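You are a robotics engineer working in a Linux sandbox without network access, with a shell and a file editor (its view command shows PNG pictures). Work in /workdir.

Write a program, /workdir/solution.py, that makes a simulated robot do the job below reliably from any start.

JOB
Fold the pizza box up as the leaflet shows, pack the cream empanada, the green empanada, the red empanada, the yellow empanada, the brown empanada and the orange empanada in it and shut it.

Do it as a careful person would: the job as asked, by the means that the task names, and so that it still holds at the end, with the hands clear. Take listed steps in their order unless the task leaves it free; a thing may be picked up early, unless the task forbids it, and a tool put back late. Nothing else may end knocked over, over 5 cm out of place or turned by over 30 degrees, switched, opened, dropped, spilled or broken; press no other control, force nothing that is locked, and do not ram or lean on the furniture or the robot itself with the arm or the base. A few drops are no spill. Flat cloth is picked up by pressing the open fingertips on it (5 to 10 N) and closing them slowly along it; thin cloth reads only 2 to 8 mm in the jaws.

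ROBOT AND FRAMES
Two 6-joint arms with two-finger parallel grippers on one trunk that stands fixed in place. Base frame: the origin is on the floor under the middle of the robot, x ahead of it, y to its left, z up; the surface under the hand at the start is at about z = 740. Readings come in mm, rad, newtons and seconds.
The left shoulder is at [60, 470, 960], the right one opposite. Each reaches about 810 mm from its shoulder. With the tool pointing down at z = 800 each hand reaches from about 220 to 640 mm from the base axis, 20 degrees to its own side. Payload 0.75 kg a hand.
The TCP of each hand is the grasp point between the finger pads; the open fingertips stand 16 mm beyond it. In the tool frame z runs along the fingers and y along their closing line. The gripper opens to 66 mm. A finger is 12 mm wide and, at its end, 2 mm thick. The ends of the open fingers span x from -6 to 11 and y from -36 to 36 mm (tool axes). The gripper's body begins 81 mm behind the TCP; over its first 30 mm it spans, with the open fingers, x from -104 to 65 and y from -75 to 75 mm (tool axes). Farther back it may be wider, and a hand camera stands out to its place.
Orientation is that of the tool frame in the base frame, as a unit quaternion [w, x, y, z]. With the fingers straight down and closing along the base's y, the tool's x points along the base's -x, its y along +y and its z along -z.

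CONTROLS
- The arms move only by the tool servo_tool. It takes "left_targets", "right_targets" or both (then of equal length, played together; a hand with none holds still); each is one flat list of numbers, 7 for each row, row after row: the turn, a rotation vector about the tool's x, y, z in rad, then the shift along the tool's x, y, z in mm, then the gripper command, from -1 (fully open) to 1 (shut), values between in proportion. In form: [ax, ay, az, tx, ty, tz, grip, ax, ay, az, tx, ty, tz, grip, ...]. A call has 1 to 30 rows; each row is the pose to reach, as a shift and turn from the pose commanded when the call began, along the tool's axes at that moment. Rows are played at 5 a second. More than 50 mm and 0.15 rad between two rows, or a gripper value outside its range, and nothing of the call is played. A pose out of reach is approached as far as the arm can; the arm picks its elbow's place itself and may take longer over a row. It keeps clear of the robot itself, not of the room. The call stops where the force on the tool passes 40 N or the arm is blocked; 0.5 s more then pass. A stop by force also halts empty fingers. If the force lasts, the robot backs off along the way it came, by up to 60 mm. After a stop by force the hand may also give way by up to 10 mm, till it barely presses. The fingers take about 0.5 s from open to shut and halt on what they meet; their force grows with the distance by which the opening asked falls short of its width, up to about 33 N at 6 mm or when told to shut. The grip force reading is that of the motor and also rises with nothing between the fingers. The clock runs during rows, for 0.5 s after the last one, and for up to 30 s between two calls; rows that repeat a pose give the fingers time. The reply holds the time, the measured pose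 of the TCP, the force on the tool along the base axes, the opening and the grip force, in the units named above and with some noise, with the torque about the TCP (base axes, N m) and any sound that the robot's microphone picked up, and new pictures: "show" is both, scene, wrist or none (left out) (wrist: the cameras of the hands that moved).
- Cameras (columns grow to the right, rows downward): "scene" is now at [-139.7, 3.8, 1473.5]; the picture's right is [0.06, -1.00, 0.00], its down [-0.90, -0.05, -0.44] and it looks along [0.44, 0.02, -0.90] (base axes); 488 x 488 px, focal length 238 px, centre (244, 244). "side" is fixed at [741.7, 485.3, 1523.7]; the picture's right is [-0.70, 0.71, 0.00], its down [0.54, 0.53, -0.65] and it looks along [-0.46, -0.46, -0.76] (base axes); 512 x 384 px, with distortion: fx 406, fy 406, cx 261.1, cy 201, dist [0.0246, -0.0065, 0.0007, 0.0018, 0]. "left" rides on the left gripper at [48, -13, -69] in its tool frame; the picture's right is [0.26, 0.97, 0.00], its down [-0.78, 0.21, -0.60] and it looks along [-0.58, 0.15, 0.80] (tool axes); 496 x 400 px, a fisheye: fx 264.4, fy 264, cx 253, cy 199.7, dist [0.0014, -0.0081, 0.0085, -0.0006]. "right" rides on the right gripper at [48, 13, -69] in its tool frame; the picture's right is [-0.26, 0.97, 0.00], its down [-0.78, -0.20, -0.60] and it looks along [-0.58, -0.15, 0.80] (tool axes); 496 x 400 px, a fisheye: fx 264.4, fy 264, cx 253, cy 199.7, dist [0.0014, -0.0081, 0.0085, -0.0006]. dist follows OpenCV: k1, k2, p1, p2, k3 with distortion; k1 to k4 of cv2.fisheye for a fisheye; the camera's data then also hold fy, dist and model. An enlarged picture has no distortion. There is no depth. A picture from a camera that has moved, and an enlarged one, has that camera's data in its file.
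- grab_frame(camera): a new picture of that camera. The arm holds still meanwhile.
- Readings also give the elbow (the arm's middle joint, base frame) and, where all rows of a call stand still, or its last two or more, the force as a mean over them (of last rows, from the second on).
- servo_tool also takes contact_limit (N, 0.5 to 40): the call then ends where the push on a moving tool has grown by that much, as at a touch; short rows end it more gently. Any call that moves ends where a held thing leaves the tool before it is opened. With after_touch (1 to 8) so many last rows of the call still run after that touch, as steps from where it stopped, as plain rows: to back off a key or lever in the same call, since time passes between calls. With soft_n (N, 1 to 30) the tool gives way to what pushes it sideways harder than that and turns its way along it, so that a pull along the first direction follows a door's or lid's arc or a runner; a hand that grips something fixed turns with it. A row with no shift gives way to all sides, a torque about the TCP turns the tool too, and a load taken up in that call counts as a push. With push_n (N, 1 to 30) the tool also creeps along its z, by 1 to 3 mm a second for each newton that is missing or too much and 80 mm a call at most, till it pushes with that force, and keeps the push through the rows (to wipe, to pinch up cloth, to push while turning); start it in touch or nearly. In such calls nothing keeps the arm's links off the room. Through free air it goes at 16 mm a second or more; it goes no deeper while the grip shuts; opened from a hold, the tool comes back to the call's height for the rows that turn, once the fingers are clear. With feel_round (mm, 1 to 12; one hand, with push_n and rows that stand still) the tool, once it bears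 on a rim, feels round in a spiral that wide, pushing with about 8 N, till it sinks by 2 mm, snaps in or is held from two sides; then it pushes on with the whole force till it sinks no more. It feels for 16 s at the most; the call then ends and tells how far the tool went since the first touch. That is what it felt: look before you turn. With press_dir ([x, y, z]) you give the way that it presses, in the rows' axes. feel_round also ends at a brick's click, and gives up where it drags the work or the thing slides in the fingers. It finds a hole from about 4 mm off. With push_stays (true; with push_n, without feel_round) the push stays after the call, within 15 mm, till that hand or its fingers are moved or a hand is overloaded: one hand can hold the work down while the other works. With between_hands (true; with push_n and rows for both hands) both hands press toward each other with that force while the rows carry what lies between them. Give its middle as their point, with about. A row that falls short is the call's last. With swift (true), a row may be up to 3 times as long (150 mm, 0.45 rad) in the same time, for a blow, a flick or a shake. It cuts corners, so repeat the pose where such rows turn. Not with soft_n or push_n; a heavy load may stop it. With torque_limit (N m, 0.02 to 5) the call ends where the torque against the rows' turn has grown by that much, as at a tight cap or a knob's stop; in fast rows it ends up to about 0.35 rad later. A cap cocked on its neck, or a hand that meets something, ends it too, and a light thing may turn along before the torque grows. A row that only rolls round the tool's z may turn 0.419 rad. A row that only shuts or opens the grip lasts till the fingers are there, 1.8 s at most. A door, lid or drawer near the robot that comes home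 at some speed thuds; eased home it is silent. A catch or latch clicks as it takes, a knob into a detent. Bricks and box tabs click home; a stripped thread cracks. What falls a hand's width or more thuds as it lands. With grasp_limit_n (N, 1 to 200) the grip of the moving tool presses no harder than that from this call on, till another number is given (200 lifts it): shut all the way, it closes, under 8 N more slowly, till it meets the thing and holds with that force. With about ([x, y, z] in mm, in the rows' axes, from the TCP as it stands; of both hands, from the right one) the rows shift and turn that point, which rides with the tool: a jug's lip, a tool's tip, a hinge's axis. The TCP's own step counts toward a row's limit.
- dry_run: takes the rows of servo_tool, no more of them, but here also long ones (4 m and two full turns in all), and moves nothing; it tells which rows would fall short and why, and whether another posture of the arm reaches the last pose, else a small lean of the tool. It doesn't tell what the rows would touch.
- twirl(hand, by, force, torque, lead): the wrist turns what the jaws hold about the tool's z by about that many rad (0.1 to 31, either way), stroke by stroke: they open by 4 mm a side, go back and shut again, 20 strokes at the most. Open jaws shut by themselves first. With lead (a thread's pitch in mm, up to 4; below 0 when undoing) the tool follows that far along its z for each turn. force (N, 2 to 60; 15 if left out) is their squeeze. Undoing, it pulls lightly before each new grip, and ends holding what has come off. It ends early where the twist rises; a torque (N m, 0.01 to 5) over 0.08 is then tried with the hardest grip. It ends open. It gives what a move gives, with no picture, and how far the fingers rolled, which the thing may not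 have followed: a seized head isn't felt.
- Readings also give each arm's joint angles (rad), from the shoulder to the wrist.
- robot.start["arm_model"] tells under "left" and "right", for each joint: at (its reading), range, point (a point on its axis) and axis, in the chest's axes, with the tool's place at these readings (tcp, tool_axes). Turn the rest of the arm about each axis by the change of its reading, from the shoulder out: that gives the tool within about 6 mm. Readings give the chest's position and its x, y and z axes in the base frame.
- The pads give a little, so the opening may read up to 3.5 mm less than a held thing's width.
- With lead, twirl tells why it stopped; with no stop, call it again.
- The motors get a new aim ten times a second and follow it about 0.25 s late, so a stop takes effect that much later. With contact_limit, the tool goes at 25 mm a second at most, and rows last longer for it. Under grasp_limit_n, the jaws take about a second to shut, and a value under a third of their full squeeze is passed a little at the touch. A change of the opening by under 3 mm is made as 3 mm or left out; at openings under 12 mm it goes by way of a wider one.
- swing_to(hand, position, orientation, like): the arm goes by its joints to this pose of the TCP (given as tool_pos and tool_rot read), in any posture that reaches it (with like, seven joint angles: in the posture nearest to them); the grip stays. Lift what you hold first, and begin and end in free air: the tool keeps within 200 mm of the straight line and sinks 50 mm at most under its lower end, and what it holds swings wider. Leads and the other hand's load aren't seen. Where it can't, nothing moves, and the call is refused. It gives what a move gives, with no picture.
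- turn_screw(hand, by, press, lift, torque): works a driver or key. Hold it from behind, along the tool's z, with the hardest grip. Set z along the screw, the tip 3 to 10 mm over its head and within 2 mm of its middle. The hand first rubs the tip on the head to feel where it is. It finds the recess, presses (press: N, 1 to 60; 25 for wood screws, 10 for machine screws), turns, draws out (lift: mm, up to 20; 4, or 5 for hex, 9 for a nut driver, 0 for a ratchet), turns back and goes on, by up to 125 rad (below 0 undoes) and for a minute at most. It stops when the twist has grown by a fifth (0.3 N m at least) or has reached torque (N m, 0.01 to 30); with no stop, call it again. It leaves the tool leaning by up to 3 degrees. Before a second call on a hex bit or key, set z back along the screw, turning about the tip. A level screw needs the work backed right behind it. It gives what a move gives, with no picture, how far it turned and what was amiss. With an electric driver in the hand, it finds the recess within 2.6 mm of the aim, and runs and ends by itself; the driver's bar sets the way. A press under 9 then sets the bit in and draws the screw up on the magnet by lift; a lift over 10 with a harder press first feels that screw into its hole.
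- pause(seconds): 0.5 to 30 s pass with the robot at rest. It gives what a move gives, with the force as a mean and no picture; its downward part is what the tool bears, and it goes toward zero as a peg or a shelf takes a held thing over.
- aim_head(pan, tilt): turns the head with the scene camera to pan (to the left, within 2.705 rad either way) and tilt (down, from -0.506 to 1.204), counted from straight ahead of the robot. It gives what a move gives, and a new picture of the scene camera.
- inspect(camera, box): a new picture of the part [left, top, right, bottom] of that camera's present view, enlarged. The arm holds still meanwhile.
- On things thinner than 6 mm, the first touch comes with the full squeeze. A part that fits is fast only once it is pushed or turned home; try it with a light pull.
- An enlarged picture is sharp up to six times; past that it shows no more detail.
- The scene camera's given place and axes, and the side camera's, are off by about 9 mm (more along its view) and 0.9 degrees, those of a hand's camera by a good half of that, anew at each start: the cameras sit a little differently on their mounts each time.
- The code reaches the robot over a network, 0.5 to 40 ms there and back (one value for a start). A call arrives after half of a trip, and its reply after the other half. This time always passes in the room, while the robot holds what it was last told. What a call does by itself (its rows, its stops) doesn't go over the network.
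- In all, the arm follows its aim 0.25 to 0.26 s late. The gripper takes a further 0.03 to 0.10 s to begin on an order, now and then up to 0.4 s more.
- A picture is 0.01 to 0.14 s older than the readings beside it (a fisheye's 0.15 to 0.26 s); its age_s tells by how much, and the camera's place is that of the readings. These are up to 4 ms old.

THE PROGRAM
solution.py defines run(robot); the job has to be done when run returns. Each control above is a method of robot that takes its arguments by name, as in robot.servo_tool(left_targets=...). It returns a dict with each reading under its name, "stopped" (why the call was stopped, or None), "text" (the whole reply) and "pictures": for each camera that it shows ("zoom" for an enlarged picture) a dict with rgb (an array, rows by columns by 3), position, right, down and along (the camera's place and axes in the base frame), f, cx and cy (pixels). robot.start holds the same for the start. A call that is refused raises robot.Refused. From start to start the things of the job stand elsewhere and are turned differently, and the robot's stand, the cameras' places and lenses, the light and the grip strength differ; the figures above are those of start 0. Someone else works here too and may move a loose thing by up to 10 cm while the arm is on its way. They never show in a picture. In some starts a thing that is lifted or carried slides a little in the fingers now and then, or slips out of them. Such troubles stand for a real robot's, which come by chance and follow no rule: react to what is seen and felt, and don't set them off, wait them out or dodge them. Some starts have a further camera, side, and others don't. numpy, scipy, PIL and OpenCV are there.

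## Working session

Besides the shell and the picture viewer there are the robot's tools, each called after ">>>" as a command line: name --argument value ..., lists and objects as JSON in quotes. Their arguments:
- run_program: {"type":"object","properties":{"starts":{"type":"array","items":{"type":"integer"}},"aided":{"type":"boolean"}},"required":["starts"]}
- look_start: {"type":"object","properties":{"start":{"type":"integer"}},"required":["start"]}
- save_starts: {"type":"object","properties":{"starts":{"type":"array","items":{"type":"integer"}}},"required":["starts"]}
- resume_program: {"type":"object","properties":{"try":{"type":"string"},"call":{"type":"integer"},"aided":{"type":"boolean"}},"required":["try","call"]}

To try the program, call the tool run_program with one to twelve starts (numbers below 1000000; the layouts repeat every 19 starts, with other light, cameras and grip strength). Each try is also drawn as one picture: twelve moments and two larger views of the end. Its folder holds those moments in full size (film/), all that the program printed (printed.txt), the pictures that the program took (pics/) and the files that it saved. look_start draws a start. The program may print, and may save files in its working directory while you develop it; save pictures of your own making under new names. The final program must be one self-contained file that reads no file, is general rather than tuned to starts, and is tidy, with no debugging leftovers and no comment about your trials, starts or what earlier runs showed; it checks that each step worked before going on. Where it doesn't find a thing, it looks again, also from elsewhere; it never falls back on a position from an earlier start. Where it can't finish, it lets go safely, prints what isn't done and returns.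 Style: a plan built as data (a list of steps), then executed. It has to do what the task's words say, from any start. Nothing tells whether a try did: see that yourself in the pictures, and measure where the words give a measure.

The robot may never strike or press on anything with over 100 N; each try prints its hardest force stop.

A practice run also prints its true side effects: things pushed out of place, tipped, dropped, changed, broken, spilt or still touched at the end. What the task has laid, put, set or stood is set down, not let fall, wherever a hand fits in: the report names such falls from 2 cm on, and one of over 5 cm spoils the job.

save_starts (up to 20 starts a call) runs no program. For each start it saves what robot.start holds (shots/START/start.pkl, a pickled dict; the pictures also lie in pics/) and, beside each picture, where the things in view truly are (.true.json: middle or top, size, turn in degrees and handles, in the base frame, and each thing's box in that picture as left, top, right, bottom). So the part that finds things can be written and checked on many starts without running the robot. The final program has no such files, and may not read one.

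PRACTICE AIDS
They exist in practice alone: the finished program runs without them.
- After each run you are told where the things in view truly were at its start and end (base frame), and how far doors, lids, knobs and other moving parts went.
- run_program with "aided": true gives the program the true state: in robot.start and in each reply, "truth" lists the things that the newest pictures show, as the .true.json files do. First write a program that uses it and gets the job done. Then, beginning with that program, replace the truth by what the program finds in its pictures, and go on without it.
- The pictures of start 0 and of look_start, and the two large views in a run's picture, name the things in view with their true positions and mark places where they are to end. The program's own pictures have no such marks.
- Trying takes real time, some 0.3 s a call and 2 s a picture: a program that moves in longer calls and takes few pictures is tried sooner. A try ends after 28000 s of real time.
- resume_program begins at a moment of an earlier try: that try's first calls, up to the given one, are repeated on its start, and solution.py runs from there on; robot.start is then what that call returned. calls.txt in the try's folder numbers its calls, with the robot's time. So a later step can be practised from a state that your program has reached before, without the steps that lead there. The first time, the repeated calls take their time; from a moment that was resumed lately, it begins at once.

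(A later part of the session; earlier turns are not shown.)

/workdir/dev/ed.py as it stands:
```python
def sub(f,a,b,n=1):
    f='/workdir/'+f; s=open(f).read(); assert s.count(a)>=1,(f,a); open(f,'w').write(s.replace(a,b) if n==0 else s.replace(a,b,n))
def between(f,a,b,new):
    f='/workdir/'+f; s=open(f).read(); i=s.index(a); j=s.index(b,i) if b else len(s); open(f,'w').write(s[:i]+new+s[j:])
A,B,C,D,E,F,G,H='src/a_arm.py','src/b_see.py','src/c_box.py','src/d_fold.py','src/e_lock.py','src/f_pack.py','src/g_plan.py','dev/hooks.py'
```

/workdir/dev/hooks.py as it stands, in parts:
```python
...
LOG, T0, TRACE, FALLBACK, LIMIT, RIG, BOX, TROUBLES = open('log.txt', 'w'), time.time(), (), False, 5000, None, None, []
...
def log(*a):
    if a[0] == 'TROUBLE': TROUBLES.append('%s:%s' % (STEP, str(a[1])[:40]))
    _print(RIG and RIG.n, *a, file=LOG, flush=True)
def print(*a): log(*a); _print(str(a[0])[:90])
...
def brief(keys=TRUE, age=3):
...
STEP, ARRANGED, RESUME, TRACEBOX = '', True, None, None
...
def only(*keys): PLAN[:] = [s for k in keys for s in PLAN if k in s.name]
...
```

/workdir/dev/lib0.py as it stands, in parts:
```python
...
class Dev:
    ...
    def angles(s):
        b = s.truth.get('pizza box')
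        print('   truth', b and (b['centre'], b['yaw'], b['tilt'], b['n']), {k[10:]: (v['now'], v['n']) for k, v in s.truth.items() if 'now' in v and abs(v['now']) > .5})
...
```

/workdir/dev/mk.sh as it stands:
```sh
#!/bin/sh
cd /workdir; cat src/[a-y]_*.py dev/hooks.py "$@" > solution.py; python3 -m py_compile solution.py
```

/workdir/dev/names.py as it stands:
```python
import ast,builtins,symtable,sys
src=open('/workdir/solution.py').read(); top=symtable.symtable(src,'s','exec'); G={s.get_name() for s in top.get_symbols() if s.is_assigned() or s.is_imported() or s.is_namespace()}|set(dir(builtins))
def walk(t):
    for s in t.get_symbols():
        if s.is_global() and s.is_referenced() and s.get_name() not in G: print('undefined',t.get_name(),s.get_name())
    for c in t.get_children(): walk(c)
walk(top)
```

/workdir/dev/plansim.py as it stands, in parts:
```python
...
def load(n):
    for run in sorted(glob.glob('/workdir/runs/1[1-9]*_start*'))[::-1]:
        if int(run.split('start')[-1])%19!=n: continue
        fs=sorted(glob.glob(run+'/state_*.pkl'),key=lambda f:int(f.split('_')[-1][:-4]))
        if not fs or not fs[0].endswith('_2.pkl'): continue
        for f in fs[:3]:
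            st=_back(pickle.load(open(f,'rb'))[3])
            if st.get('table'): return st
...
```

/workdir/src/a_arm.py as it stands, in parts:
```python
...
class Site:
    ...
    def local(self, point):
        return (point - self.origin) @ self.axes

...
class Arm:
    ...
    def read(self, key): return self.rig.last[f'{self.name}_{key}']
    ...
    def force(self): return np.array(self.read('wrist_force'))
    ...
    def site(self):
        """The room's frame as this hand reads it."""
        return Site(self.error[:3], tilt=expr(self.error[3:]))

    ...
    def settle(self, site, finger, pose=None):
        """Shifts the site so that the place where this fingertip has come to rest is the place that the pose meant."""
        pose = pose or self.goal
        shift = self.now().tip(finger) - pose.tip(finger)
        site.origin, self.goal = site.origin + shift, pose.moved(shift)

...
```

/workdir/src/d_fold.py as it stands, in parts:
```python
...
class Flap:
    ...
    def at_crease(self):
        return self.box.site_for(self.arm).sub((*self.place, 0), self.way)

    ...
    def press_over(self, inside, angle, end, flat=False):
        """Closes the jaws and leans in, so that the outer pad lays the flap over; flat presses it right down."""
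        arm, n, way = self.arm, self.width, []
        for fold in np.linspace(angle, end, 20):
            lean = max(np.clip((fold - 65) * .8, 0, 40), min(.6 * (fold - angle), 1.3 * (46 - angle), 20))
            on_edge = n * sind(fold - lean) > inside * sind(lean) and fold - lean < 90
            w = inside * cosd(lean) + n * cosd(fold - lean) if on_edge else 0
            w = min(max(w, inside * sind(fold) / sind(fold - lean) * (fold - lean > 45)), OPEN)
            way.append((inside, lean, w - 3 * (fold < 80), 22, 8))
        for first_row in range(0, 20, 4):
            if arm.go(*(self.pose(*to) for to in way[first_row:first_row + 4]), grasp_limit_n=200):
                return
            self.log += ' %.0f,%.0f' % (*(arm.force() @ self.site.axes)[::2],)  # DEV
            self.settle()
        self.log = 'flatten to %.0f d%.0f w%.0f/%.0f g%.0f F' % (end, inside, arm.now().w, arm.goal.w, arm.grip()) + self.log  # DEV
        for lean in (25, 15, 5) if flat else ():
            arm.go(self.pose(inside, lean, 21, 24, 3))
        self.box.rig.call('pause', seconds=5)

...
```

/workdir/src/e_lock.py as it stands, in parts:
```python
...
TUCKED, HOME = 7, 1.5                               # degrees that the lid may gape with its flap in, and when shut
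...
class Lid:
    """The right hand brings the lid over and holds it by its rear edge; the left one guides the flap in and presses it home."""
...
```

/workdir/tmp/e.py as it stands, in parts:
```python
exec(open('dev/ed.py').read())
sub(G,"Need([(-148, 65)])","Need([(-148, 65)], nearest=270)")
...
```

```bash
cd /workdir; cat src/a_arm.py
```

```text
import collections
import contextlib
import functools
import itertools
import re

import cv2
import numpy as np
from scipy.ndimage import distance_transform_edt, map_coordinates
from scipy.spatial.transform import Rotation

# ---------------------------------------------------------------- geometry (mm, degrees)

X, Y, Z = np.eye(3)
DOWN = np.diag([-1., 1., -1.])
TIP = np.array([5.4, 0, 16])
OPEN = 66
TABLE = 740
CARD = 3


class Stuck(Exception):
    """A step that could not be done."""


def vec(*v): return np.array(v, float)
def norm(v, axis=-1): return np.linalg.norm(v, axis=axis)
def unit(v): return np.asarray(v, float) / norm(v)
def sind(d): return np.sin(np.radians(d))
def cosd(d): return np.cos(np.radians(d))
def bearing(v): return np.degrees(np.arctan2(v[1], v[0]))
def expr(v): return Rotation.from_rotvec(np.asarray(v, float)).as_matrix()
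def logr(R): return Rotation.from_matrix(R).as_rotvec()
def turn(axis, d): return expr(unit(axis) * np.radians(d))
def rx(d): return turn(X, d)
def ry(d): return turn(Y, d)
def rz(d): return turn(Z, d)
def floats(v): return [float(x) for x in v]
def first(items): return items[0]
def last(items): return items[-1]


class Pose:
    """Place and turn of the TCP, the opening, the opening to ask for, and the wrench the hand is to exert."""

    def __init__(self, p, R, w, load=np.zeros(6), jaw=None):
        self.p, self.R, self.w, self.load = np.array(p, float), R, w, load
        self.jaw = w if jaw is None else jaw

    def tip(self, finger=0):
        return self.p + self.R @ (TIP + Y * finger * self.w / 2)

    def clears_platform(self):
        x, _, z = (self.p + BODY @ self.R.T).T
        return ((x > PLATFORM_X) | (z > PLATFORM_Z)).all()

    def moved(self, shift):
        return Pose(self.p + shift, self.R, self.w, self.load, self.jaw)

    def blend(self, other, t):
        def mix(a, b): return a + (b - a) * t
        return Pose(mix(self.p, other.p), self.R @ expr(logr(self.R.T @ other.R) * t), mix(self.w, other.w),
                    mix(self.load, other.load), mix(self.jaw, other.jaw))


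class Site:
    """A level frame in which a hand's poses are given; tilt makes up for the error in that hand's reading."""

    def __init__(self, origin=np.zeros(3), axes=np.eye(3), tilt=np.eye(3)):
        self.origin, self.axes, self.tilt = origin, axes, tilt

    def sub(self, at, way=0):
        return Site(self.world(at), self.axes @ rz(way), self.tilt)

    def world(self, at):
        return self.origin + self.axes @ np.asarray(at, float)

    def local(self, point):
        return (point - self.origin) @ self.axes

    def pose(self, at, R, w, finger=0, force=(0, 0, 0), moment=(0, 0, 0), jaw=None):
        """The pose that has one fingertip (or, for finger 0, the middle between the tips) at a place."""
        R = self.tilt @ self.axes @ R
        lever, force = R @ (TIP + Y * finger * w / 2), self.axes @ force
        load = np.r_[force, np.cross(lever / 1000, force) + self.axes @ moment]
        return Pose(self.world(at) - lever, R, w, load, jaw)


ROOM = Site()

# ---------------------------------------------------------------- arms

JOINTS = [0, 1, 3, 4, 5, 6]
SPRING = vec(68, 330, 190, 70, 80, 25)              # N m per rad
STICK = vec(3.7, 11.3, 9.5, 5, 3, 8) / 1000         # rad that a joint lags by its friction
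SAG = vec(0, 36, 20, 50, 45, 0) / 1000              # rad per metre of lever under the hand's weight

# how far the six joints' readings, the scene camera's place and aim and the hand camera's aim may be off, and a single look
CAUSES = np.r_[np.radians((.9, .4, .4, 2.5, 2.2, 3)), 8, 8, 4, np.radians((.4, .4, .9, .35, .35, .35))]
SCATTER = np.r_[2.5, 2.5, 1.5, np.radians((.4, .4, .3))]
CLEAR_TIPS = .42

BODY = np.array([(x, y, z) for z in (-81, -111) for x, y in ((-104, 0), (65, 0), (0, 75), (0, -75))])
PLATFORM_X, PLATFORM_Z = 185, 865
PARK = {'left': vec(330, 400, 1030), 'right': vec(300, -620, 1050)}


class Arm:
    """One arm. Its orders lead the wanted poses by what the soft joints will give."""

    def __init__(self, rig, name):
        self.rig, self.name = rig, name
        model, chest = rig.arm_model[name], np.array(rig.last['chest position'])
        self.axes = [unit(model['axis'][j]) for j in JOINTS]
        self.points = [chest + model['point'][j] for j in JOINTS]
        self.rest, self.limits = np.array(model['at'])[JOINTS], np.array(model['range'])[JOINTS]
        self.tcp, self.frame = chest + model['tcp'], Rotation.from_matrix(np.array(model['tool_axes']).T).as_matrix()
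        self.length, self.hand = norm(np.diff(np.array(self.points)[[1, 2, 4]], axis=0)).sum(), norm(self.tcp - self.points[4])
        self.lag, self.lead, self.stick = np.zeros(6), np.zeros(6), 1
        self.mount, self.mount_merit = np.zeros(3), .2
        self.error, self.causes, self.doubt = np.zeros(6), 0 * CAUSES, np.diag(CAUSES ** 2)
        self.goal = self.now()
        self.sync()

    def read(self, key): return self.rig.last[f'{self.name}_{key}']
    def joints(self): return np.array(self.read('joint angles'))[JOINTS]
    def force(self): return np.array(self.read('wrist_force'))
    def grip(self): return self.read('finger_force')

    def now(self):
        w, x, y, z = self.read('tool_rot')
        return Pose(self.read('tool_pos'), Rotation.from_quat([x, y, z, w]).as_matrix(), self.read('width'))

    def view(self):
        self.rig.call('pause', seconds=.6)
        picture = self.rig.call('grab_frame', camera=self.name)['pictures'][self.name]
        if self.mount_merit < CLEAR_TIPS and self.now().w > OPEN - 3:
            self.mount, self.mount_merit = max((self.mount, self.mount_merit), mount_error(View(picture), self.now()), key=last)
        return View(picture, self.now().R @ self.mount)

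    def site(self):
        """The room's frame as this hand reads it."""
        return Site(self.error[:3], tilt=expr(self.error[3:]))

    def true_view(self):
        """A view by the hand's camera, with the error in the hand's reading taken out."""
        view, site, tip = self.view(), self.site(), self.now().tip()
        view.R, view.p = site.tilt.T @ view.R, site.local(tip + (view.p - tip) @ site.tilt)
        return view

    def find_mount(self):
        """Turns the parked hand till its camera sees the fingertips against something light."""
        for roll, lean in ((50, 0), (0, -25), (0, 0), (50, -25), (-50, 0)):
            if self.mount_merit < CLEAR_TIPS:
                self.travel(Pose(PARK[self.name], rz(roll) @ ry(lean) @ DOWN, OPEN))
                self.view()
                log('mount', self.name, roll, self.mount, '%.2f' % self.mount_merit)  # DEV

    def effects(self):
        """What each cause of error does to the reading of the tool's place and turn in the present posture."""
        _, R, J = self.forward(self.joints())
        return np.c_[np.r_[J[:3] * 1000, J[3:]], np.eye(6), np.r_[0 * R, R]]

    def likely_error(self):
        """The shift and turn by which this hand's reading is likely off, and the doubt in them."""
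        H = self.effects()
        return H @ self.causes, np.sqrt(np.diag(H @ self.doubt @ H.T))

    def note_error(self, error):
        H, self.error = self.effects(), error
        gain = self.doubt @ H.T @ np.linalg.inv(H @ self.doubt @ H.T + np.diag(SCATTER ** 2))
        self.causes, self.doubt = self.causes + gain @ (error - H @ self.causes), self.doubt - gain @ H @ self.doubt

    def sync(self):
        now = self.now()
        self.order = Pose(now.p + self.lead[:3] * 1000, expr(self.lead[3:]) @ now.R, now.w, jaw=self.goal.jaw)

    def resync(self):
        """After a stop the orders count from another pose; the motors' effort tells how far that leads the hand."""
        J = self.forward(self.joints())[2]
        self.lead = J @ (SAG * J[2] - J.T @ np.r_[self.force(), self.read('moment')] / SPRING)
        self.sync()

    def forward(self, q):
        R, t, joints = np.eye(3), np.zeros(3), []
        for axis, point, angle in zip(self.axes, self.points, q - self.rest):
            a, p = R @ axis, R @ point + t
            Q = expr(a * angle)
            R, t = Q @ R, Q @ (t - p) + p
            joints.append((a, p))
        tcp, (axes, points) = R @ self.tcp + t, np.moveaxis(joints, 1, 0)
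        return tcp, R @ self.frame, np.c_[np.cross(axes, tcp - points) / 1000, axes].T

    def solve(self, pose, q):
        for _ in range(25):
            p, R, J = self.forward(q)
            error = np.r_[(pose.p - p) / 1000, logr(pose.R @ R.T)]
            if np.abs(error).max() < 5e-5:
                break
            step = J.T @ np.linalg.solve(J @ J.T + 1e-6 * np.eye(6), error)
            q = q + step * min(1, .4 / np.abs(step).max())
        return q, J, np.abs(error).max() < 1e-3

    def ease(self, poses):
        """How far (rad) the joints stay from their ends along these poses, and the posture for the first."""
        if max(norm(pose.p - self.hand * pose.R[:, 2] - self.points[1]) for pose in poses) > self.length - 6:
            return -9, None
        q = vec(-np.radians(bearing(poses[0].p - self.points[0])), .3, 1.4, 0, 1.4, 0)
        q[5] = np.radians(bearing(self.forward(q)[1].T @ poses[0].R[:, 0]))
        path = []
        for pose in poses:
            q, _, reached = self.solve(pose, q)
            if not reached:
                return -9, None
            path.append(q)
        choices = []
        for wrist in (np.array(path), path * vec(1, 1, 1, 1, -1, 1) + vec(0, 0, 0, np.pi, 0, np.pi)):
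            wrist -= 2 * np.pi * np.round((wrist.max(0) + wrist.min(0)) / 4 / np.pi)
            choices.append((min((wrist - self.limits[:, 0]).min(), (self.limits[:, 1] - wrist).min(), np.abs(wrist[:, 4]).min()), wrist[0]))
        return max(choices, key=lambda choice: choice[0] - abs(choice[1][3]) / 50)

    def above(self, pose):
        """The pose raised over all that stands on the table, and drawn toward the shoulder if it is out of reach there."""
        inward = unit((self.points[0] - pose.p) * (1, 1, 0))
        raised = [Pose(pose.p + Z * max(self.rig.overhead - pose.p[2], 0) + inward * by, pose.R, OPEN) for by in (0, 25, 50, 90, -40)]
        return next((at for at in raised if self.ease([at])[0] > .12), raised[0])

    def travel(self, pose, posture=None):
        """Goes to a pose in free air, over all that stands on the table and with the wrist wound as in this posture."""
        posture, here = self.ease([pose])[1] if posture is None else posture, self.goal
        if posture is None:
            raise Stuck(f'the {self.name} hand does not reach that far')
        if np.abs(posture - self.joints())[[3, 5]].max() > 1.2 or norm(pose.p - here.p) > 130:
            start, end = self.above(here), self.above(pose)
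            if start.p[2] > here.p[2] + 10:
                self.go(start, step=45, free=True)
            for t in (.25, .5, .75, 1):
                posture = self.solve(pose.blend(end, t), posture)[0]
            x, y, z, w = Rotation.from_matrix(end.R).as_quat()
            self.rig.call('swing_to', hand=self.name, position=floats(end.p), orientation=floats((w, x, y, z)),
                          like=floats(np.insert(posture, 2, 0)))
            self.order = self.goal = Pose(end.p, end.R, self.goal.w, jaw=self.goal.jaw)
            self.lag, self.stick = np.zeros(6), 1
        self.go(pose, step=40, free=True, grasp_limit_n=200)
        self.error = self.likely_error()[0]

    def park(self):
        if norm(self.goal.p - PARK[self.name]) > 30:
            self.travel(Pose(PARK[self.name], DOWN, OPEN))

    def withdraw(self):
        """Lets go and backs out along the fingers from wherever the hand is."""
        now, self.stick = self.now(), 1
        if now.p[2] < self.rig.overhead - 10:
            w = min(now.w + 14, OPEN)
            self.go(Pose(now.p, now.R, w), Pose(now.p - 80 * now.R[:, 2], now.R, w), step=12, rows=3, free=True)

    def follow(self, poses):
        """The Jacobian, the joints' lag and their longest step at each of these poses."""
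        (q, J, _), lag = self.solve(self.goal, self.joints()), self.lag
        states = [(J, lag, 0)]
        for pose in poses:
            after, J, _ = self.solve(pose, q)
            lag, stride, q = np.clip(lag + (after - q) / .002, -1, 1), np.abs(after - q).max(), after
            states.append((J, lag, stride))
        return states

    def rub(self, *poses):
        """The force that the joints' friction adds to the reading: now, or after these poses."""
        J, lag, _ = self.follow(poses)[-1]
        return -np.linalg.solve(J.T, SPRING * STICK * self.stick * lag)[:3]

    def go(self, *way, step=30., turn_step=5., rows=1, jaw_step=25., free=False, slips=3, **options):
        """Moves through the poses and returns why it stopped, if it did.

        free says that the hand ends in free air, slips how often it goes on after the card has left the fingers."""
        poses = []
        for a, b in zip((self.goal, *way), way):
            n = int(np.ceil(max(rows, norm(b.p - a.p) / step, np.degrees(norm(logr(a.R.T @ b.R))) / turn_step,
                                abs(b.jaw - a.jaw) / jaw_step, norm(b.load - a.load) / 10)))
            poses += [a.blend(b, (i + 1) / n) for i in range(n)]
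        orders, before = [], self.order
        for pose, (J, self.lag, stride) in zip(poses, self.follow(poses)[1:]):
            self.lead = J @ (STICK * self.stick * self.lag + SAG * J[2] + J.T @ pose.load / SPRING)
            order = Pose(pose.p + self.lead[:3] * 1000, expr(self.lead[3:]) @ pose.R, pose.w, jaw=pose.jaw)
            n = 1 + int(max(norm(order.p - before.p) / 48, norm(logr(before.R.T @ order.R)) / .145,
                            min(stride / .12, 4) * pose.load.any()))
            orders += [(before.blend(order, (i + 1) / n), pose) for i in range(n)]
            before = order
        while orders:
            part, base = orders[:30], self.order
            flat = [v for o, _ in part for v in (*logr(base.R.T @ o.R), *(o.p - base.p) @ base.R, np.clip(1 - o.jaw / 33, -1, 1))]
            reply = self.rig.call('servo_tool', **{self.name + '_targets': floats(flat)}, **options)
            row = re.search(r'stopped in row (\d+)', reply['text'])
            played = int(row[1]) if row else len(part)
            (self.order, self.goal), orders = part[played - 1], orders[played:]
            if 'commanded pose is now the measured' in reply['text'] or 'out of reach' in reply['text']:
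                now = self.now()
                self.goal = Pose(now.p, now.R, now.w, jaw=self.goal.jaw)
                for arm in self.rig.arms:
                    arm.resync()
            if slips and 'held thing' in reply['text']:
                for arm in self.rig.arms:
                    if arm.goal.load.any():
                        arm.go(arm.goal, slips=0)
                return self.go(*(pose for _, pose in orders or part[-1:]), jaw_step=jaw_step, free=free, slips=slips - 1, **options)
            if reply['stopped'] or 'out of reach' in reply['text']:
                return reply['stopped'] or 'out of reach'
        if free:
            self.sync()
        return None

    def settle(self, site, finger, pose=None):
        """Shifts the site so that the place where this fingertip has come to rest is the place that the pose meant."""
        pose = pose or self.goal
        shift = self.now().tip(finger) - pose.tip(finger)
        site.origin, self.goal = site.origin + shift, pose.moved(shift)

    def touch(self, pose, depth=30):
        """Lowers the hand from this pose till it no longer follows; returns the pose at the height where it rests."""
        light = Pose(pose.p, pose.R, pose.w, jaw=pose.jaw)
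        self.go(light)
        for down in range(5, depth + 6, 5):
            before = self.now().p[2]
            if self.go(light.moved(-Z * down), rows=2) or (before - self.now().p[2] < 2 and self.force()[2] > 5):
                return pose.moved(Z * (self.now().p[2] - pose.p[2]))
        raise Stuck('the fingers met nothing')

    def bear(self, pose, most=33, rounds=5):
        """Goes to a loaded pose and corrects the load till the reading shows its downward force."""
        wanted, scale = -pose.load[2], .85
        for _ in range(rounds):
            if self.go(Pose(pose.p, pose.R, pose.w, pose.load * scale, pose.jaw), rows=2, slips=0):
                return False
            missing = min(wanted - self.force()[2], most - norm(self.force()))
            if missing < 2.5:
                return True
            scale += min(.7 * missing, 10) / wanted
        return False


class Rig:
    def __init__(self, robot):
        self.robot, self.last, self.arm_model = robot, robot.start, robot.start['arm_model']
        self.arms = self.left, self.right = Arm(self, 'left'), Arm(self, 'right')
        self.clicks, self.overhead = 0, TABLE + 150

    def call(self, tool, **arguments):
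        reply = getattr(self.robot, tool)(**arguments)
        if 'right_tool_pos' in reply:
            self.last = reply
        self.clicks += sum(line.count('click') for line in reply['text'].splitlines() if line.startswith('heard'))
        return reply
```

```bash
cd /workdir; cat dev/moved.py; python3 dev/moved.py 161; python3 - <<'PY'
import pickle,glob
for n in (233,298):
    s=pickle.load(open(f'runs/161_start163/state_{n}.pkl','rb'))
    t=s[0]['truth']
    for k,v in t.items():
        if 'pizza box ' not in k: print(n,k,v.get('centre'),v.get('size'),v.get('yaw'),v['n'])
PY
```

```text
import glob,pickle,sys,numpy as np,re
for r in sorted(sum((glob.glob('/workdir/runs/%s_*'%a) for a in sys.argv[1:]),[])):
    fs=sorted(glob.glob(r+'/state_*.pkl'),key=lambda f:int(f.split('_')[-1][:-4])); first={}; last={}; out={}
    steps=[(int(l.split()[0]),''.join(w[0] for w in re.search(r'STEP (.*?) +sim',l)[1].split())) for l in open(r+'/log.txt') if ' STEP ' in l]
    for f in fs:
        T=pickle.load(open(f,'rb'))[0]['truth']
        for k in ('baking sheet','pizza box leaflet'):
            if k in T:
                v=np.array([*T[k]['centre'][:2],T[k]['yaw']]); first.setdefault(k,v)
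                if k in last and np.abs(v-last[k]).max()>2.5: out.setdefault(k,[]).append('%s@%d:%.0f/%.0f'%([s for n,s in steps if n<T[k]['n']][-1],T[k]['n'],np.hypot(*(v-first[k])[:2]),v[2]-first[k][2]))
                if k not in last or np.abs(v-last[k]).max()>2.5: last[k]=v
    n=int(r.split('start')[-1])
    if out: print(n,'L%d'%(n%19),*['%s %s'%(k.split()[-1],' '.join(v)) for k,v in out.items()])
159 L7 sheet stbtts@913:9/-2
160 L8 sheet mrbts@77:38/0
163 L11 leaflet ttfbei@363:39/-1 sheet ctiw@417:5/2
164 L12 sheet ctiw@468:4/2
165 L13 leaflet rtfs@216:6/0 ttnfei@403:20/0 sheet ctiw@635:12/-2 ptge@1373:13/-1 ptye@1469:16/-1
166 L14 sheet dtbcots@46:3/1
169 L17 sheet ctiw@452:8/2 ptoe@1003:103/0
170 L18 leaflet ttnbei@387:3/1
233 pizza box [407.0, -162.0, 742.0] [203.0, 213.0, 3.0] 170.0 233
233 empanada [422.0, 218.0, 754.0] [76.0, 41.0, 21.0] 38.0 233
233 baking sheet [512.0, 192.0, 744.0] [200.0, 260.0, 8.0] 42.0 233
233 right succulent trough [485.0, 635.0, 798.0] [230.0, 110.0, 116.0] -90.0 19
298 pizza box [410.0, -160.0, 741.0] [203.0, 213.0, 3.0] 171.0 298
298 empanada [424.0, 218.0, 754.0] [76.0, 41.0, 21.0] 39.0 298
298 baking sheet [512.0, 192.0, 744.0] [200.0, 260.0, 8.0] 42.0 233
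298 right succulent trough [485.0, 635.0, 798.0] [230.0, 110.0, 116.0] -90.0 19
```

```bash
cd /workdir; ls runs/161_start163/pics | head -100 | tr '\n' ' '; cat dev/m.py; python3 - <<'PY'
import pickle,glob
fs=sorted(glob.glob('runs/161_start163/state_*.pkl'),key=lambda f:int(f.split('_')[-1][:-4]))
for f in fs[:22]:
    s=pickle.load(open(f,'rb'))
    v=s[0]['truth'].get('pizza box leaflet')
    if v: print(f[-9:],v.get('centre'),v.get('size'),v.get('yaw'),v['n'])
PY
```

```text
000_left.json 000_left.png 000_right.json 000_right.png 000_scene.json 000_scene.png 000_side.json 000_side.png 001_scene.json 001_scene.png 002_scene.json 002_scene.png 008_zoom.json 008_zoom.png 009_zoom.json 009_zoom.png 013_left.json 013_left.png 016_zoom.json 016_zoom.png 019_right.json 019_right.png 022_scene.json 022_scene.png 025_zoom.json 025_zoom.png 027_right.json 027_right.png 031_right.json 031_right.png 054_zoom.json 054_zoom.png 056_right.json 056_right.png 059_zoom.json 059_zoom.png 061_right.json 061_right.png 065_right.json 065_right.png 089_zoom.json 089_zoom.png 091_right.json 091_right.png 094_zoom.json 094_zoom.png 096_right.json 096_right.png 099_right.json 099_right.png 1003_left.json 1003_left.png 1013_left.json 1013_left.png 1020_zoom.json 1020_zoom.png 1021_zoom.json 1021_zoom.png 1022_zoom.json 1022_zoom.png 1023_zoom.json 1023_zoom.png 1028_left.json 1028_left.png 1038_left.json 1038_left.png 1045_zoom.json 1045_zoom.png 1046_zoom.json 1046_zoom.png 1047_zoom.json 1047_zoom.png 1048_zoom.json 1048_zoom.png 1049_zoom.json 1049_zoom.png 1050_zoom.json 1050_zoom.png 1051_zoom.json 1051_zoom.png 1052_zoom.json 1052_zoom.png 1053_zoom.json 1053_zoom.png 1054_zoom.json 1054_zoom.png 1055_zoom.json 1055_zoom.png 1056_zoom.json 1056_zoom.png 1057_zoom.json 1057_zoom.png 1058_zoom.json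 1058_zoom.png 1059_zoom.json 1059_zoom.png 1062_zoom.json 1062_zoom.png 1064_left.json 1064_left.png #!/usr/bin/env python3
"""m.py RUN [cols] name name ... -> tmp/m.png montage"""
import sys,glob,os,numpy as np
from PIL import Image,ImageDraw
a=sys.argv[1:]
run=sorted(glob.glob(f'/workdir/runs/{a[0]}*'))[-1] if a[0]!='last' else sorted(glob.glob('/workdir/runs/*'))[-1]
cols=int(a[1]); S=int(a[2]); fs=[]
allp=sorted(glob.glob(f'{run}/pics/*.png'),key=lambda f:int(os.path.basename(f).split('_')[0]))
mine=dict(reversed(list(zip(allp[::-1],open(run+'/pics.txt').read().split()[::-1])))) if os.path.exists(run+'/pics.txt') else {}
for n in a[3:]:
    if mine and n.replace('-','').isdigit(): lo,hi=int(n.split('-')[0]),int(n.split('-')[-1]); fs+=[f for f in mine if lo<=int(mine[f].split('_')[0])<=hi]; continue
    if ':' in n:
        k,lo,hi=n.split(':'); fs+=[f for f in allp if k in os.path.basename(f)][int(lo) if lo else None:int(hi) if hi else None]; continue
    fs+=sorted(glob.glob(f'{run}/pics/{n}*.png')) or sorted(glob.glob(f'{run}/{n}'))
rows=(len(fs)+cols-1)//cols
M=Image.new('RGB',(cols*S,rows*S))
for i,f in enumerate(fs):
    im=Image.open(f).convert('RGB'); k=S/max(im.size); im=im.resize((int(im.width*k),int(im.height*k)),Image.LANCZOS)
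    ImageDraw.Draw(im).text((3,3),mine.get(f,os.path.basename(f)[:-4]),fill=(255,0,255))
    M.paste(im,((i%cols)*S,(i//cols)*S))
M.save('/workdir/tmp/m.png'); print(run,len(fs))
te_48.pkl [637.0, -293.0, 873.0] [420.0, 193.0, 265.0] -92.0 48
te_76.pkl [637.0, -293.0, 873.0] [420.0, 193.0, 265.0] -92.0 76
e_163.pkl [637.0, -293.0, 873.0] [420.0, 193.0, 265.0] -92.0 163
e_176.pkl [637.0, -293.0, 873.0] [420.0, 193.0, 265.0] -92.0 163
e_205.pkl [637.0, -293.0, 873.0] [420.0, 193.0, 265.0] -92.0 163
e_233.pkl [637.0, -293.0, 873.0] [420.0, 193.0, 265.0] -92.0 163
e_298.pkl [637.0, -293.0, 873.0] [420.0, 193.0, 265.0] -92.0 163
e_320.pkl [637.0, -293.0, 873.0] [420.0, 193.0, 265.0] -92.0 163
e_340.pkl [637.0, -293.0, 873.0] [420.0, 193.0, 265.0] -92.0 163
e_353.pkl [637.0, -293.0, 873.0] [420.0, 193.0, 265.0] -92.0 163
e_373.pkl [675.0, -302.0, 873.0] [420.0, 193.0, 265.0] -93.0 363
e_393.pkl [675.0, -302.0, 873.0] [420.0, 193.0, 265.0] -93.0 363
e_421.pkl [675.0, -302.0, 873.0] [420.0, 193.0, 265.0] -93.0 363
e_466.pkl [675.0, -302.0, 873.0] [420.0, 193.0, 265.0] -93.0 363
e_500.pkl [675.0, -302.0, 873.0] [420.0, 193.0, 265.0] -93.0 363
e_512.pkl [675.0, -302.0, 873.0] [420.0, 193.0, 265.0] -93.0 363
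e_578.pkl [675.0, -302.0, 873.0] [420.0, 193.0, 265.0] -93.0 363
e_597.pkl [675.0, -302.0, 873.0] [420.0, 193.0, 265.0] -93.0 363
e_617.pkl [675.0, -302.0, 873.0] [420.0, 193.0, 265.0] -93.0 363
e_640.pkl [675.0, -302.0, 873.0] [420.0, 193.0, 265.0] -93.0 363
```

```bash
cd /workdir; python3 dev/m.py 161_start163 3 520 002_scene 260-265 279-281
```

```text
/workdir/runs/161_start163 6
```

View /workdir/tmp/m.png

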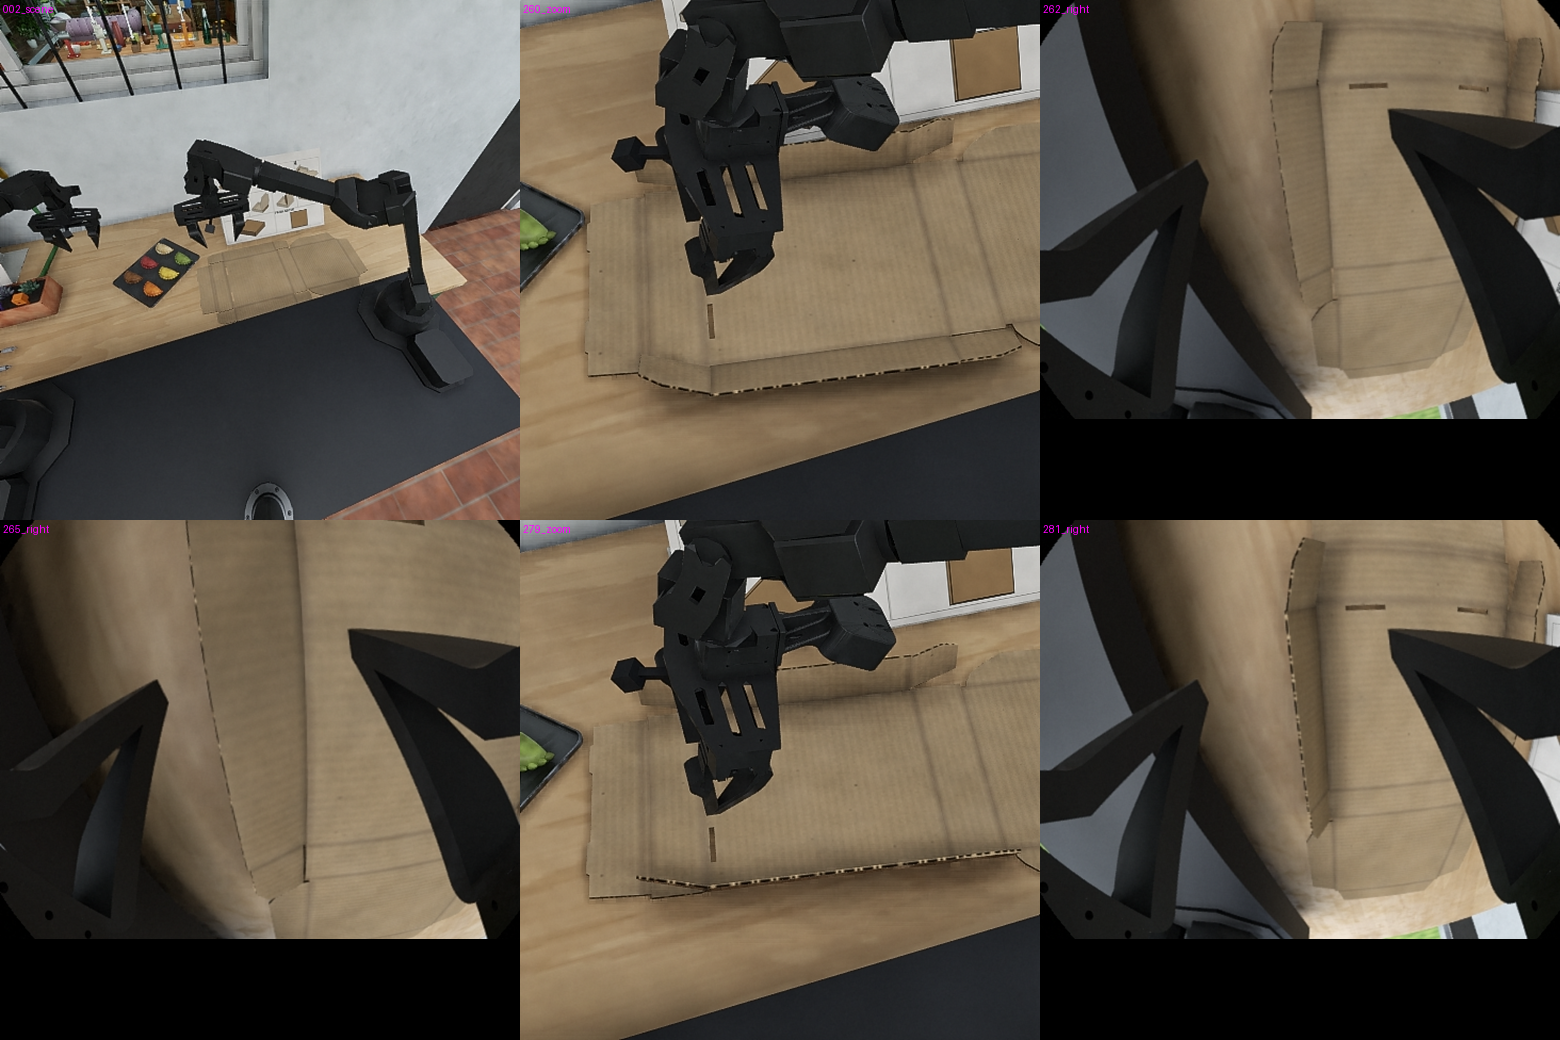

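```bash
cd /workdir; python3 - <<'PY'
exec(open('dev/ed.py').read())
sub(D,"""            self.log += ' %.0f,%.0f' % (*(arm.force() @ self.site.axes)[::2],)  # DEV
            self.settle()
""","""            self.log += ' %.0f,%.0f' % (*(arm.force() @ self.site.axes)[::2],)  # DEV
            self.settle()
            self.log += '/s%.0f,%.0f' % (*self.at_crease().local(self.site.origin)[:2],)  # DEV
""")
PY
cat > dev/x3.py <<'EOF'
LIMIT=3000; RESUME=('161_start163',233)
def setup(robot): only('raise the near side')
EOF
sh dev/mk.sh dev/x3.py; python3 dev/names.py
```

```text
(no output)
```

>>> resume_program --try "161_start163" --call 233 --aided true

```text
start 163: the program ran to its end; ended at 491 s after 89 calls; force stops 1, the hardest at 40 N; side effects: none; picture: runs/164_start163/film.png
truly, at the start (base frame, mm): pizza box middle [366.0, -149.0, 741.0], turned 178.0 degrees; empanada middle [599.0, 167.0, 754.0], turned 46.0 degrees; pizza box inside top [366.0, -151.0, 743.0], turned 178.0 degrees; empanada middle [526.0, 101.0, 754.0], turned 36.0 degrees; empanada middle [547.0, 225.0, 754.0], turned 39.0 degrees; empanada middle [473.0, 159.0, 754.0], turned 49.0 degrees; empanada middle [495.0, 283.0, 754.0], turned 47.0 degrees; empanada middle [422.0, 218.0, 754.0], turned 38.0 degrees; baking sheet middle [511.0, 191.0, 744.0], turned 42.0 degrees; pizza box right front ear middle [246.0, -12.0, 741.0], turned to -0.0 degrees (shut 90.0, open 0.0); pizza box front wall middle [372.0, -19.0, 741.0], turned to -0.0 degrees (shut 90.0, open 0.0); pizza box wall top middle [373.0, 9.0, 741.0], turned to 0.0 degrees (shut 90.0, open 0.0); pizza box right side middle [240.0, -144.0, 741.0], turned to 0.0 degrees (shut 90.0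, open 0.0); pizza box inner wall middle [374.0, 35.0, 741.0], turned to 0.0 degrees (shut 90.0, open 0.0); right succulent trough middle [485.0, 635.0, 798.0], turned -90.0 degrees; pizza box left front ear middle [497.0, -23.0, 741.0], turned to -0.0 degrees (shut 90.0, open 0.0)
truly, at the end (base frame, mm): pizza box middle [416.0, -161.0, 742.0], turned 170.0 degrees; empanada middle [601.0, 170.0, 754.0], turned 47.0 degrees; pizza box inside top [415.0, -163.0, 743.0], turned 170.0 degrees; empanada middle [528.0, 103.0, 754.0], turned 37.0 degrees; empanada middle [548.0, 228.0, 754.0], turned 40.0 degrees; empanada middle [475.0, 161.0, 754.0], turned 50.0 degrees; empanada middle [495.0, 285.0, 754.0], turned 48.0 degrees; empanada middle [423.0, 218.0, 754.0], turned 39.0 degrees; pizza box lid flap middle [351.0, -533.0, 742.0], turned to 0.3 degrees (shut 90.0, open 0.0); right succulent trough middle [485.0, 635.0, 798.0], turned -90.0 degrees; pizza box lid middle [372.0, -414.0, 741.0], turned to -0.0 degrees (shut 90.0, open 0.0); pizza box right lid wing middle [257.0, -397.0, 742.0], turned to 0.1 degrees (shut 90.0, open 0.0); pizza box left lid wing middle [486.0, -437.0, 742.0], turned to 0.2 degrees (shut 90.0, open 0.0); baking sheet middle [513.0, 193.0, 744.0], turned 43.0 degrees; pizza box right back ear middle [288.0, -271.0, 765.0], turned to -7.6 degrees (shut 90.0, open 0.0)
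truly, parts that move: pizza box right front ear turns from 90 (shut) to 0 (open) degrees: -0 at the start, -25.4 to 46.9 on the way, -2.3 at the end; pizza box front wall turns from 90 (shut) to 0 (open) degrees: -0 at the start, -7.9 to 3.1 on the way, -0 at the end; pizza box wall top turns from 90 (shut) to 0 (open) degrees: 0 at the start, -0.1 to 3.6 on the way, 0.3 at the end; pizza box right side turns from 90 (shut) to 0 (open) degrees: 0 at the start, -0.1 to 145.1 on the way, 84.7 at the end; pizza box inner wall turns from 90 (shut) to 0 (open) degrees: 0 at the start, 0 to 3.2 on the way, 0.8 at the end; pizza box left front ear turns from 90 (shut) to 0 (open) degrees: -0 at the start, -50.6 to -0 on the way, -16.1 at the end; pizza box left side turns from 90 (shut) to 0 (open) degrees: 0 at the start, -0.1 to 154.7 on the way, 89.3 at the end; pizza box lid flap turns from 90 (shut) to 0 (open) degrees: 0 at the start, 0 to 0.3 on the way, 0.3 at the end
0 troubles
```

```bash
cd /workdir; cut -c1-280 runs/164_start163/log.txt
```

```text
233 STEP raise the near side  sim 352 real 455 [407 -162 -10 t0] fs=90 ns=14 ffe=-16 nfe=20 fbe=-22
233 arranged [ 401.3 -162.7   -9.2] strain 0.0 crowd 0.0
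235    track 0.65  [ 402. -163.] -9 err [-5.5 -0.7] 0.8
237    look right 0.64  [5.4 3.1 3.3] [ 0.3 -0.1  1.8]
240    look right 0.65  [4.6 2.5 1.8] [ 0.2 -0.7  1.7]
253    ! stopped in row 3 (right hand): the force on the tool passed its limit at 40 N (the readings are from after the stop); the commanded pose is now the me
257    track 0.63  [ 406. -164.] -9 err [-6.1 -0.7] 0.9
259    look right 0.61  [3.9 3.2 2.5] [ 0.2 -0.4  2. ]
259    measure ns 14/15
259 near side c -1.5:0.76 w62 g5 F0,25 |4 w-4 g11 F11,27 |10 w-8 g2 F-3,1 => 14 [412 -163 -10 t0] fs=90 ns=15 ffe=-16 nfe=20 fbe=-22'
262    look right 0.66  [4.2 2.8 2.2] [ 0.3 -1.1  1.8]
283    track 0.64  [ 404. -163.] -9 err [-5.2 -0.8] 0.8
285    look right 0.62  [3.4 3.4 2.8] [ 0.2 -0.6  1.9]
285    measure ns 33/33
285 near side c -0.8:0.56 w61 g2 F-1,21 |4 w-7 g12 F10,30 |10 w-8 g13 F8,25 |19 w-7 g12 F13,30 |30 w-6 g11 F10,25 |44 w-5 g10 F11,28 => 33 [409 -162 -10 t0] fs=90 ns=33 ffe=-16 nfe=20 fbe=-22'
288    look right 0.67  [4.6 2.2 2.1] [ 0.2 -0.6  1.8]
300    track 0.55  [ 409. -164.] -9 err [-4.7 -0.9] 0.8
302    look right 0.62  [5.7 3.6 2.5] [0.1 0.1 1.9]
302    measure ns 63/65 nfe 16/15 nbe -1/-0
302 near side flatten to 140 d18 w12/12 g3 F 9,19/s-5,8 10,21/s-13,10 10,23/s-21,13 10,21/s-29,13 13,25/s-35,13 => 63 [414 -163 -10 t0] fs=89 ns=65 ffe=-16 nfe=15 fbe=-22'
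305    look right 0.65  [4.9 2.4 2.1] [ 0.2 -0.3  1.7]
317    track 0.61  [ 410. -162.] -9 err [-6.1 -1.3] 0.7
319    look right 0.60  [10.3  3.7  1.9] [0.  0.5 1.7]
319    measure ns 83/85 nfe -3/-2 nbe -6/-8
319 near side flatten to 158 d34 w18/15 g9 F 7,17/s-8,8 7,19/s-18,10 9,23/s-28,11 7,18/s-38,16 8,21/s-42,16 => 83 [416 -161 -10 t0] fs=89 ns=85 ffe=-16 nfe=-2 fbe=-22' nbe=-8
322 END sim 491 real 677 [416 -161 -10 t0] fs=89 ns=85 ffe=-16 nfe=-2 fbe=-22' nbe=-8
```

```bash
cd /workdir; python3 - <<'PY'
exec(open('dev/ed.py').read())
sub(D,'''        """Closes the jaws and leans in, so that the outer pad lays the flap over; flat presses it right down."""
        arm, n, way = self.arm, self.width, []
''','''        """Closes the jaws and leans in, so that the outer pad lays the flap over; flat presses it right down.

        The blank slides under the hand's pull, and the hand follows it only a little way."""
        arm, n, start, way = self.arm, self.width, self.site.origin, []
''')
sub(D,"""            self.log += '/s%.0f,%.0f' % (*self.at_crease().local(self.site.origin)[:2],)  # DEV
""","""            self.log += '/s%.0f,%.0f' % (*self.at_crease().local(self.site.origin)[:2],)  # DEV
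            self.site = self.site.sub(X * max(self.site.local(start)[0] - 12, 0))
""")
PY
sh dev/mk.sh dev/x3.py; python3 dev/names.py
```

```text
(no output)
```

>>> resume_program --try "161_start163" --call 233 --aided true

```text
start 163: the program ran to its end; ended at 462 s after 67 calls; force stops 0; side effects: none; picture: runs/165_start163/film.png
truly, at the start (base frame, mm): pizza box middle [366.0, -149.0, 741.0], turned 178.0 degrees; empanada middle [599.0, 167.0, 754.0], turned 46.0 degrees; pizza box inside top [366.0, -151.0, 743.0], turned 178.0 degrees; empanada middle [526.0, 101.0, 754.0], turned 36.0 degrees; empanada middle [547.0, 225.0, 754.0], turned 39.0 degrees; empanada middle [473.0, 159.0, 754.0], turned 49.0 degrees; empanada middle [495.0, 283.0, 754.0], turned 47.0 degrees; empanada middle [422.0, 218.0, 754.0], turned 38.0 degrees; baking sheet middle [511.0, 191.0, 744.0], turned 42.0 degrees; pizza box right front ear middle [246.0, -12.0, 741.0], turned to -0.0 degrees (shut 90.0, open 0.0); pizza box front wall middle [372.0, -19.0, 741.0], turned to -0.0 degrees (shut 90.0, open 0.0); pizza box wall top middle [373.0, 9.0, 741.0], turned to 0.0 degrees (shut 90.0, open 0.0); pizza box right side middle [240.0, -144.0, 741.0], turned to 0.0 degrees (shut 90.0, open 0.0); pizza box inner wall middle [374.0, 35.0, 741.0], turned to 0.0 degrees (shut 90.0, open 0.0); right succulent trough middle [485.0, 635.0, 798.0], turned -90.0 degrees; pizza box left front ear middle [497.0, -23.0, 741.0], turned to -0.0 degrees (shut 90.0, open 0.0)
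truly, at the end (base frame, mm): pizza box middle [411.0, -160.0, 742.0], turned 171.0 degrees; empanada middle [601.0, 171.0, 754.0], turned 47.0 degrees; pizza box inside top [411.0, -162.0, 743.0], turned 171.0 degrees; empanada middle [529.0, 104.0, 754.0], turned 37.0 degrees; empanada middle [548.0, 229.0, 754.0], turned 40.0 degrees; empanada middle [476.0, 161.0, 754.0], turned 50.0 degrees; empanada middle [495.0, 286.0, 754.0], turned 48.0 degrees; empanada middle [423.0, 219.0, 754.0], turned 39.0 degrees; pizza box lid flap middle [351.0, -533.0, 742.0], turned to 0.3 degrees (shut 90.0, open 0.0); right succulent trough middle [485.0, 635.0, 798.0], turned -90.0 degrees; pizza box lid middle [371.0, -413.0, 741.0], turned to -0.0 degrees (shut 90.0, open 0.0); pizza box right lid wing middle [256.0, -398.0, 742.0], turned to 0.1 degrees (shut 90.0, open 0.0); pizza box left lid wing middle [485.0, -435.0, 742.0], turned to 0.1 degrees (shut 90.0, open 0.0); baking sheet middle [513.0, 194.0, 744.0], turned 43.0 degrees; pizza box right back ear middle [286.0, -272.0, 765.0], turned to -4.7 degrees (shut 90.0, open 0.0)
truly, parts that move: pizza box right front ear turns from 90 (shut) to 0 (open) degrees: -0 at the start, -21.3 to 20.2 on the way, -1.9 at the end; pizza box front wall turns from 90 (shut) to 0 (open) degrees: -0 at the start, -7.5 to 0.3 on the way, -0 at the end; pizza box wall top turns from 90 (shut) to 0 (open) degrees: 0 at the start, 0 to 3.3 on the way, 0 at the end; pizza box right side turns from 90 (shut) to 0 (open) degrees: 0 at the start, 0 to 143.4 on the way, 83.8 at the end; pizza box inner wall turns from 90 (shut) to 0 (open) degrees: 0 at the start, 0 to 2.8 on the way, 0.8 at the end; pizza box left front ear turns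 from 90 (shut) to 0 (open) degrees: -0 at the start, -16.3 to -0 on the way, -16.3 at the end; pizza box left side turns from 90 (shut) to 0 (open) degrees: 89.8 at the start, 89.3 to 89.8 on the way, 89.3 at the end; pizza box right back ear turns from 90 (shut) to 0 (open) degrees: 0.6 at the start, -20 to 0.6 on the way, -4.7 at the end
0 troubles
```

```bash
cd /workdir; cut -c1-280 runs/165_start163/log.txt | grep -v "look\|track"
```

```text
233 STEP raise the near side  sim 352 real 0 [407 -162 -10 t0] fs=90 ns=14 ffe=-16 nfe=20 fbe=-22
233 arranged [ 401.3 -162.7   -9.2] strain 0.0 crowd 0.0
262    measure ns 32/32
262 near side c -1.5:0.65 w62 g6 F-0,26 |4 w-4 g11 F12,25 |10 w-6 g14 F7,24 |19 w-5 g13 F13,30 |30 w-5 g9 F11,26 |44 w-4 g9 F12,28 => 32 [407 -160 -10 t0] fs=90 ns=32 ffe=-16 nfe=20 fbe=-22'
271    ! stopped in row 4 (right hand): the held thing left the tool; the commanded pose is now the measured one
280    measure ns 62/64 nfe 17/15 nbe -1/-0
280 near side flatten to 139 d17 w12/12 g5 F 8,20/s-8,6 9,22/s-16,8 13,24/s-18,11 6,18/s-21,13 9,23/s-23,14 => 62 [416 -161 -10 t0] fs=89 ns=64 ffe=-16 nfe=15 fbe=-22'
297    measure ns 82/84 nfe -3/-2 nbe -5/-5
297 near side flatten to 156 d33 w18/15 g9 F 8,20/s-5,7 9,20/s-13,8 10,24/s-19,8 8,16/s-20,13 5,20/s-19,13 => 82 [411 -160 -9 t0] fs=89 ns=84 ffe=-16 fbe=-22' nbe=-5
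300 END sim 462 real 187 [411 -160 -9 t0] fs=89 ns=84 ffe=-16 fbe=-22' nbe=-5
```

```bash
cd /workdir; cat > dev/x4.py <<'EOF'
LIMIT=7000; TRACE=('shut',)
_tuck, _is_shut, FORCED = Lid.tuck, is_shut, set()
def tuck(s):
    r = _tuck(s); log('tuck ->', r, 'gap %.1f' % s.gap)
    if r and 'tuck' not in FORCED:
        FORCED.add('tuck'); return False
    return r
Lid.tuck = tuck
def is_shut(box, gap):
    r = _is_shut(box, gap); log('is_shut', gap, '->', r, 'gap %.1f' % (180 - box.angles['back'] - box.angles['lid']), brief(('back', 'lid', 'flap')))
    if r and gap == HOME and 'home' not in FORCED:
        FORCED.add('home'); return False
    return r
EOF
sh dev/mk.sh dev/x4.py; python3 dev/names.py
```

```text
(no output)
```

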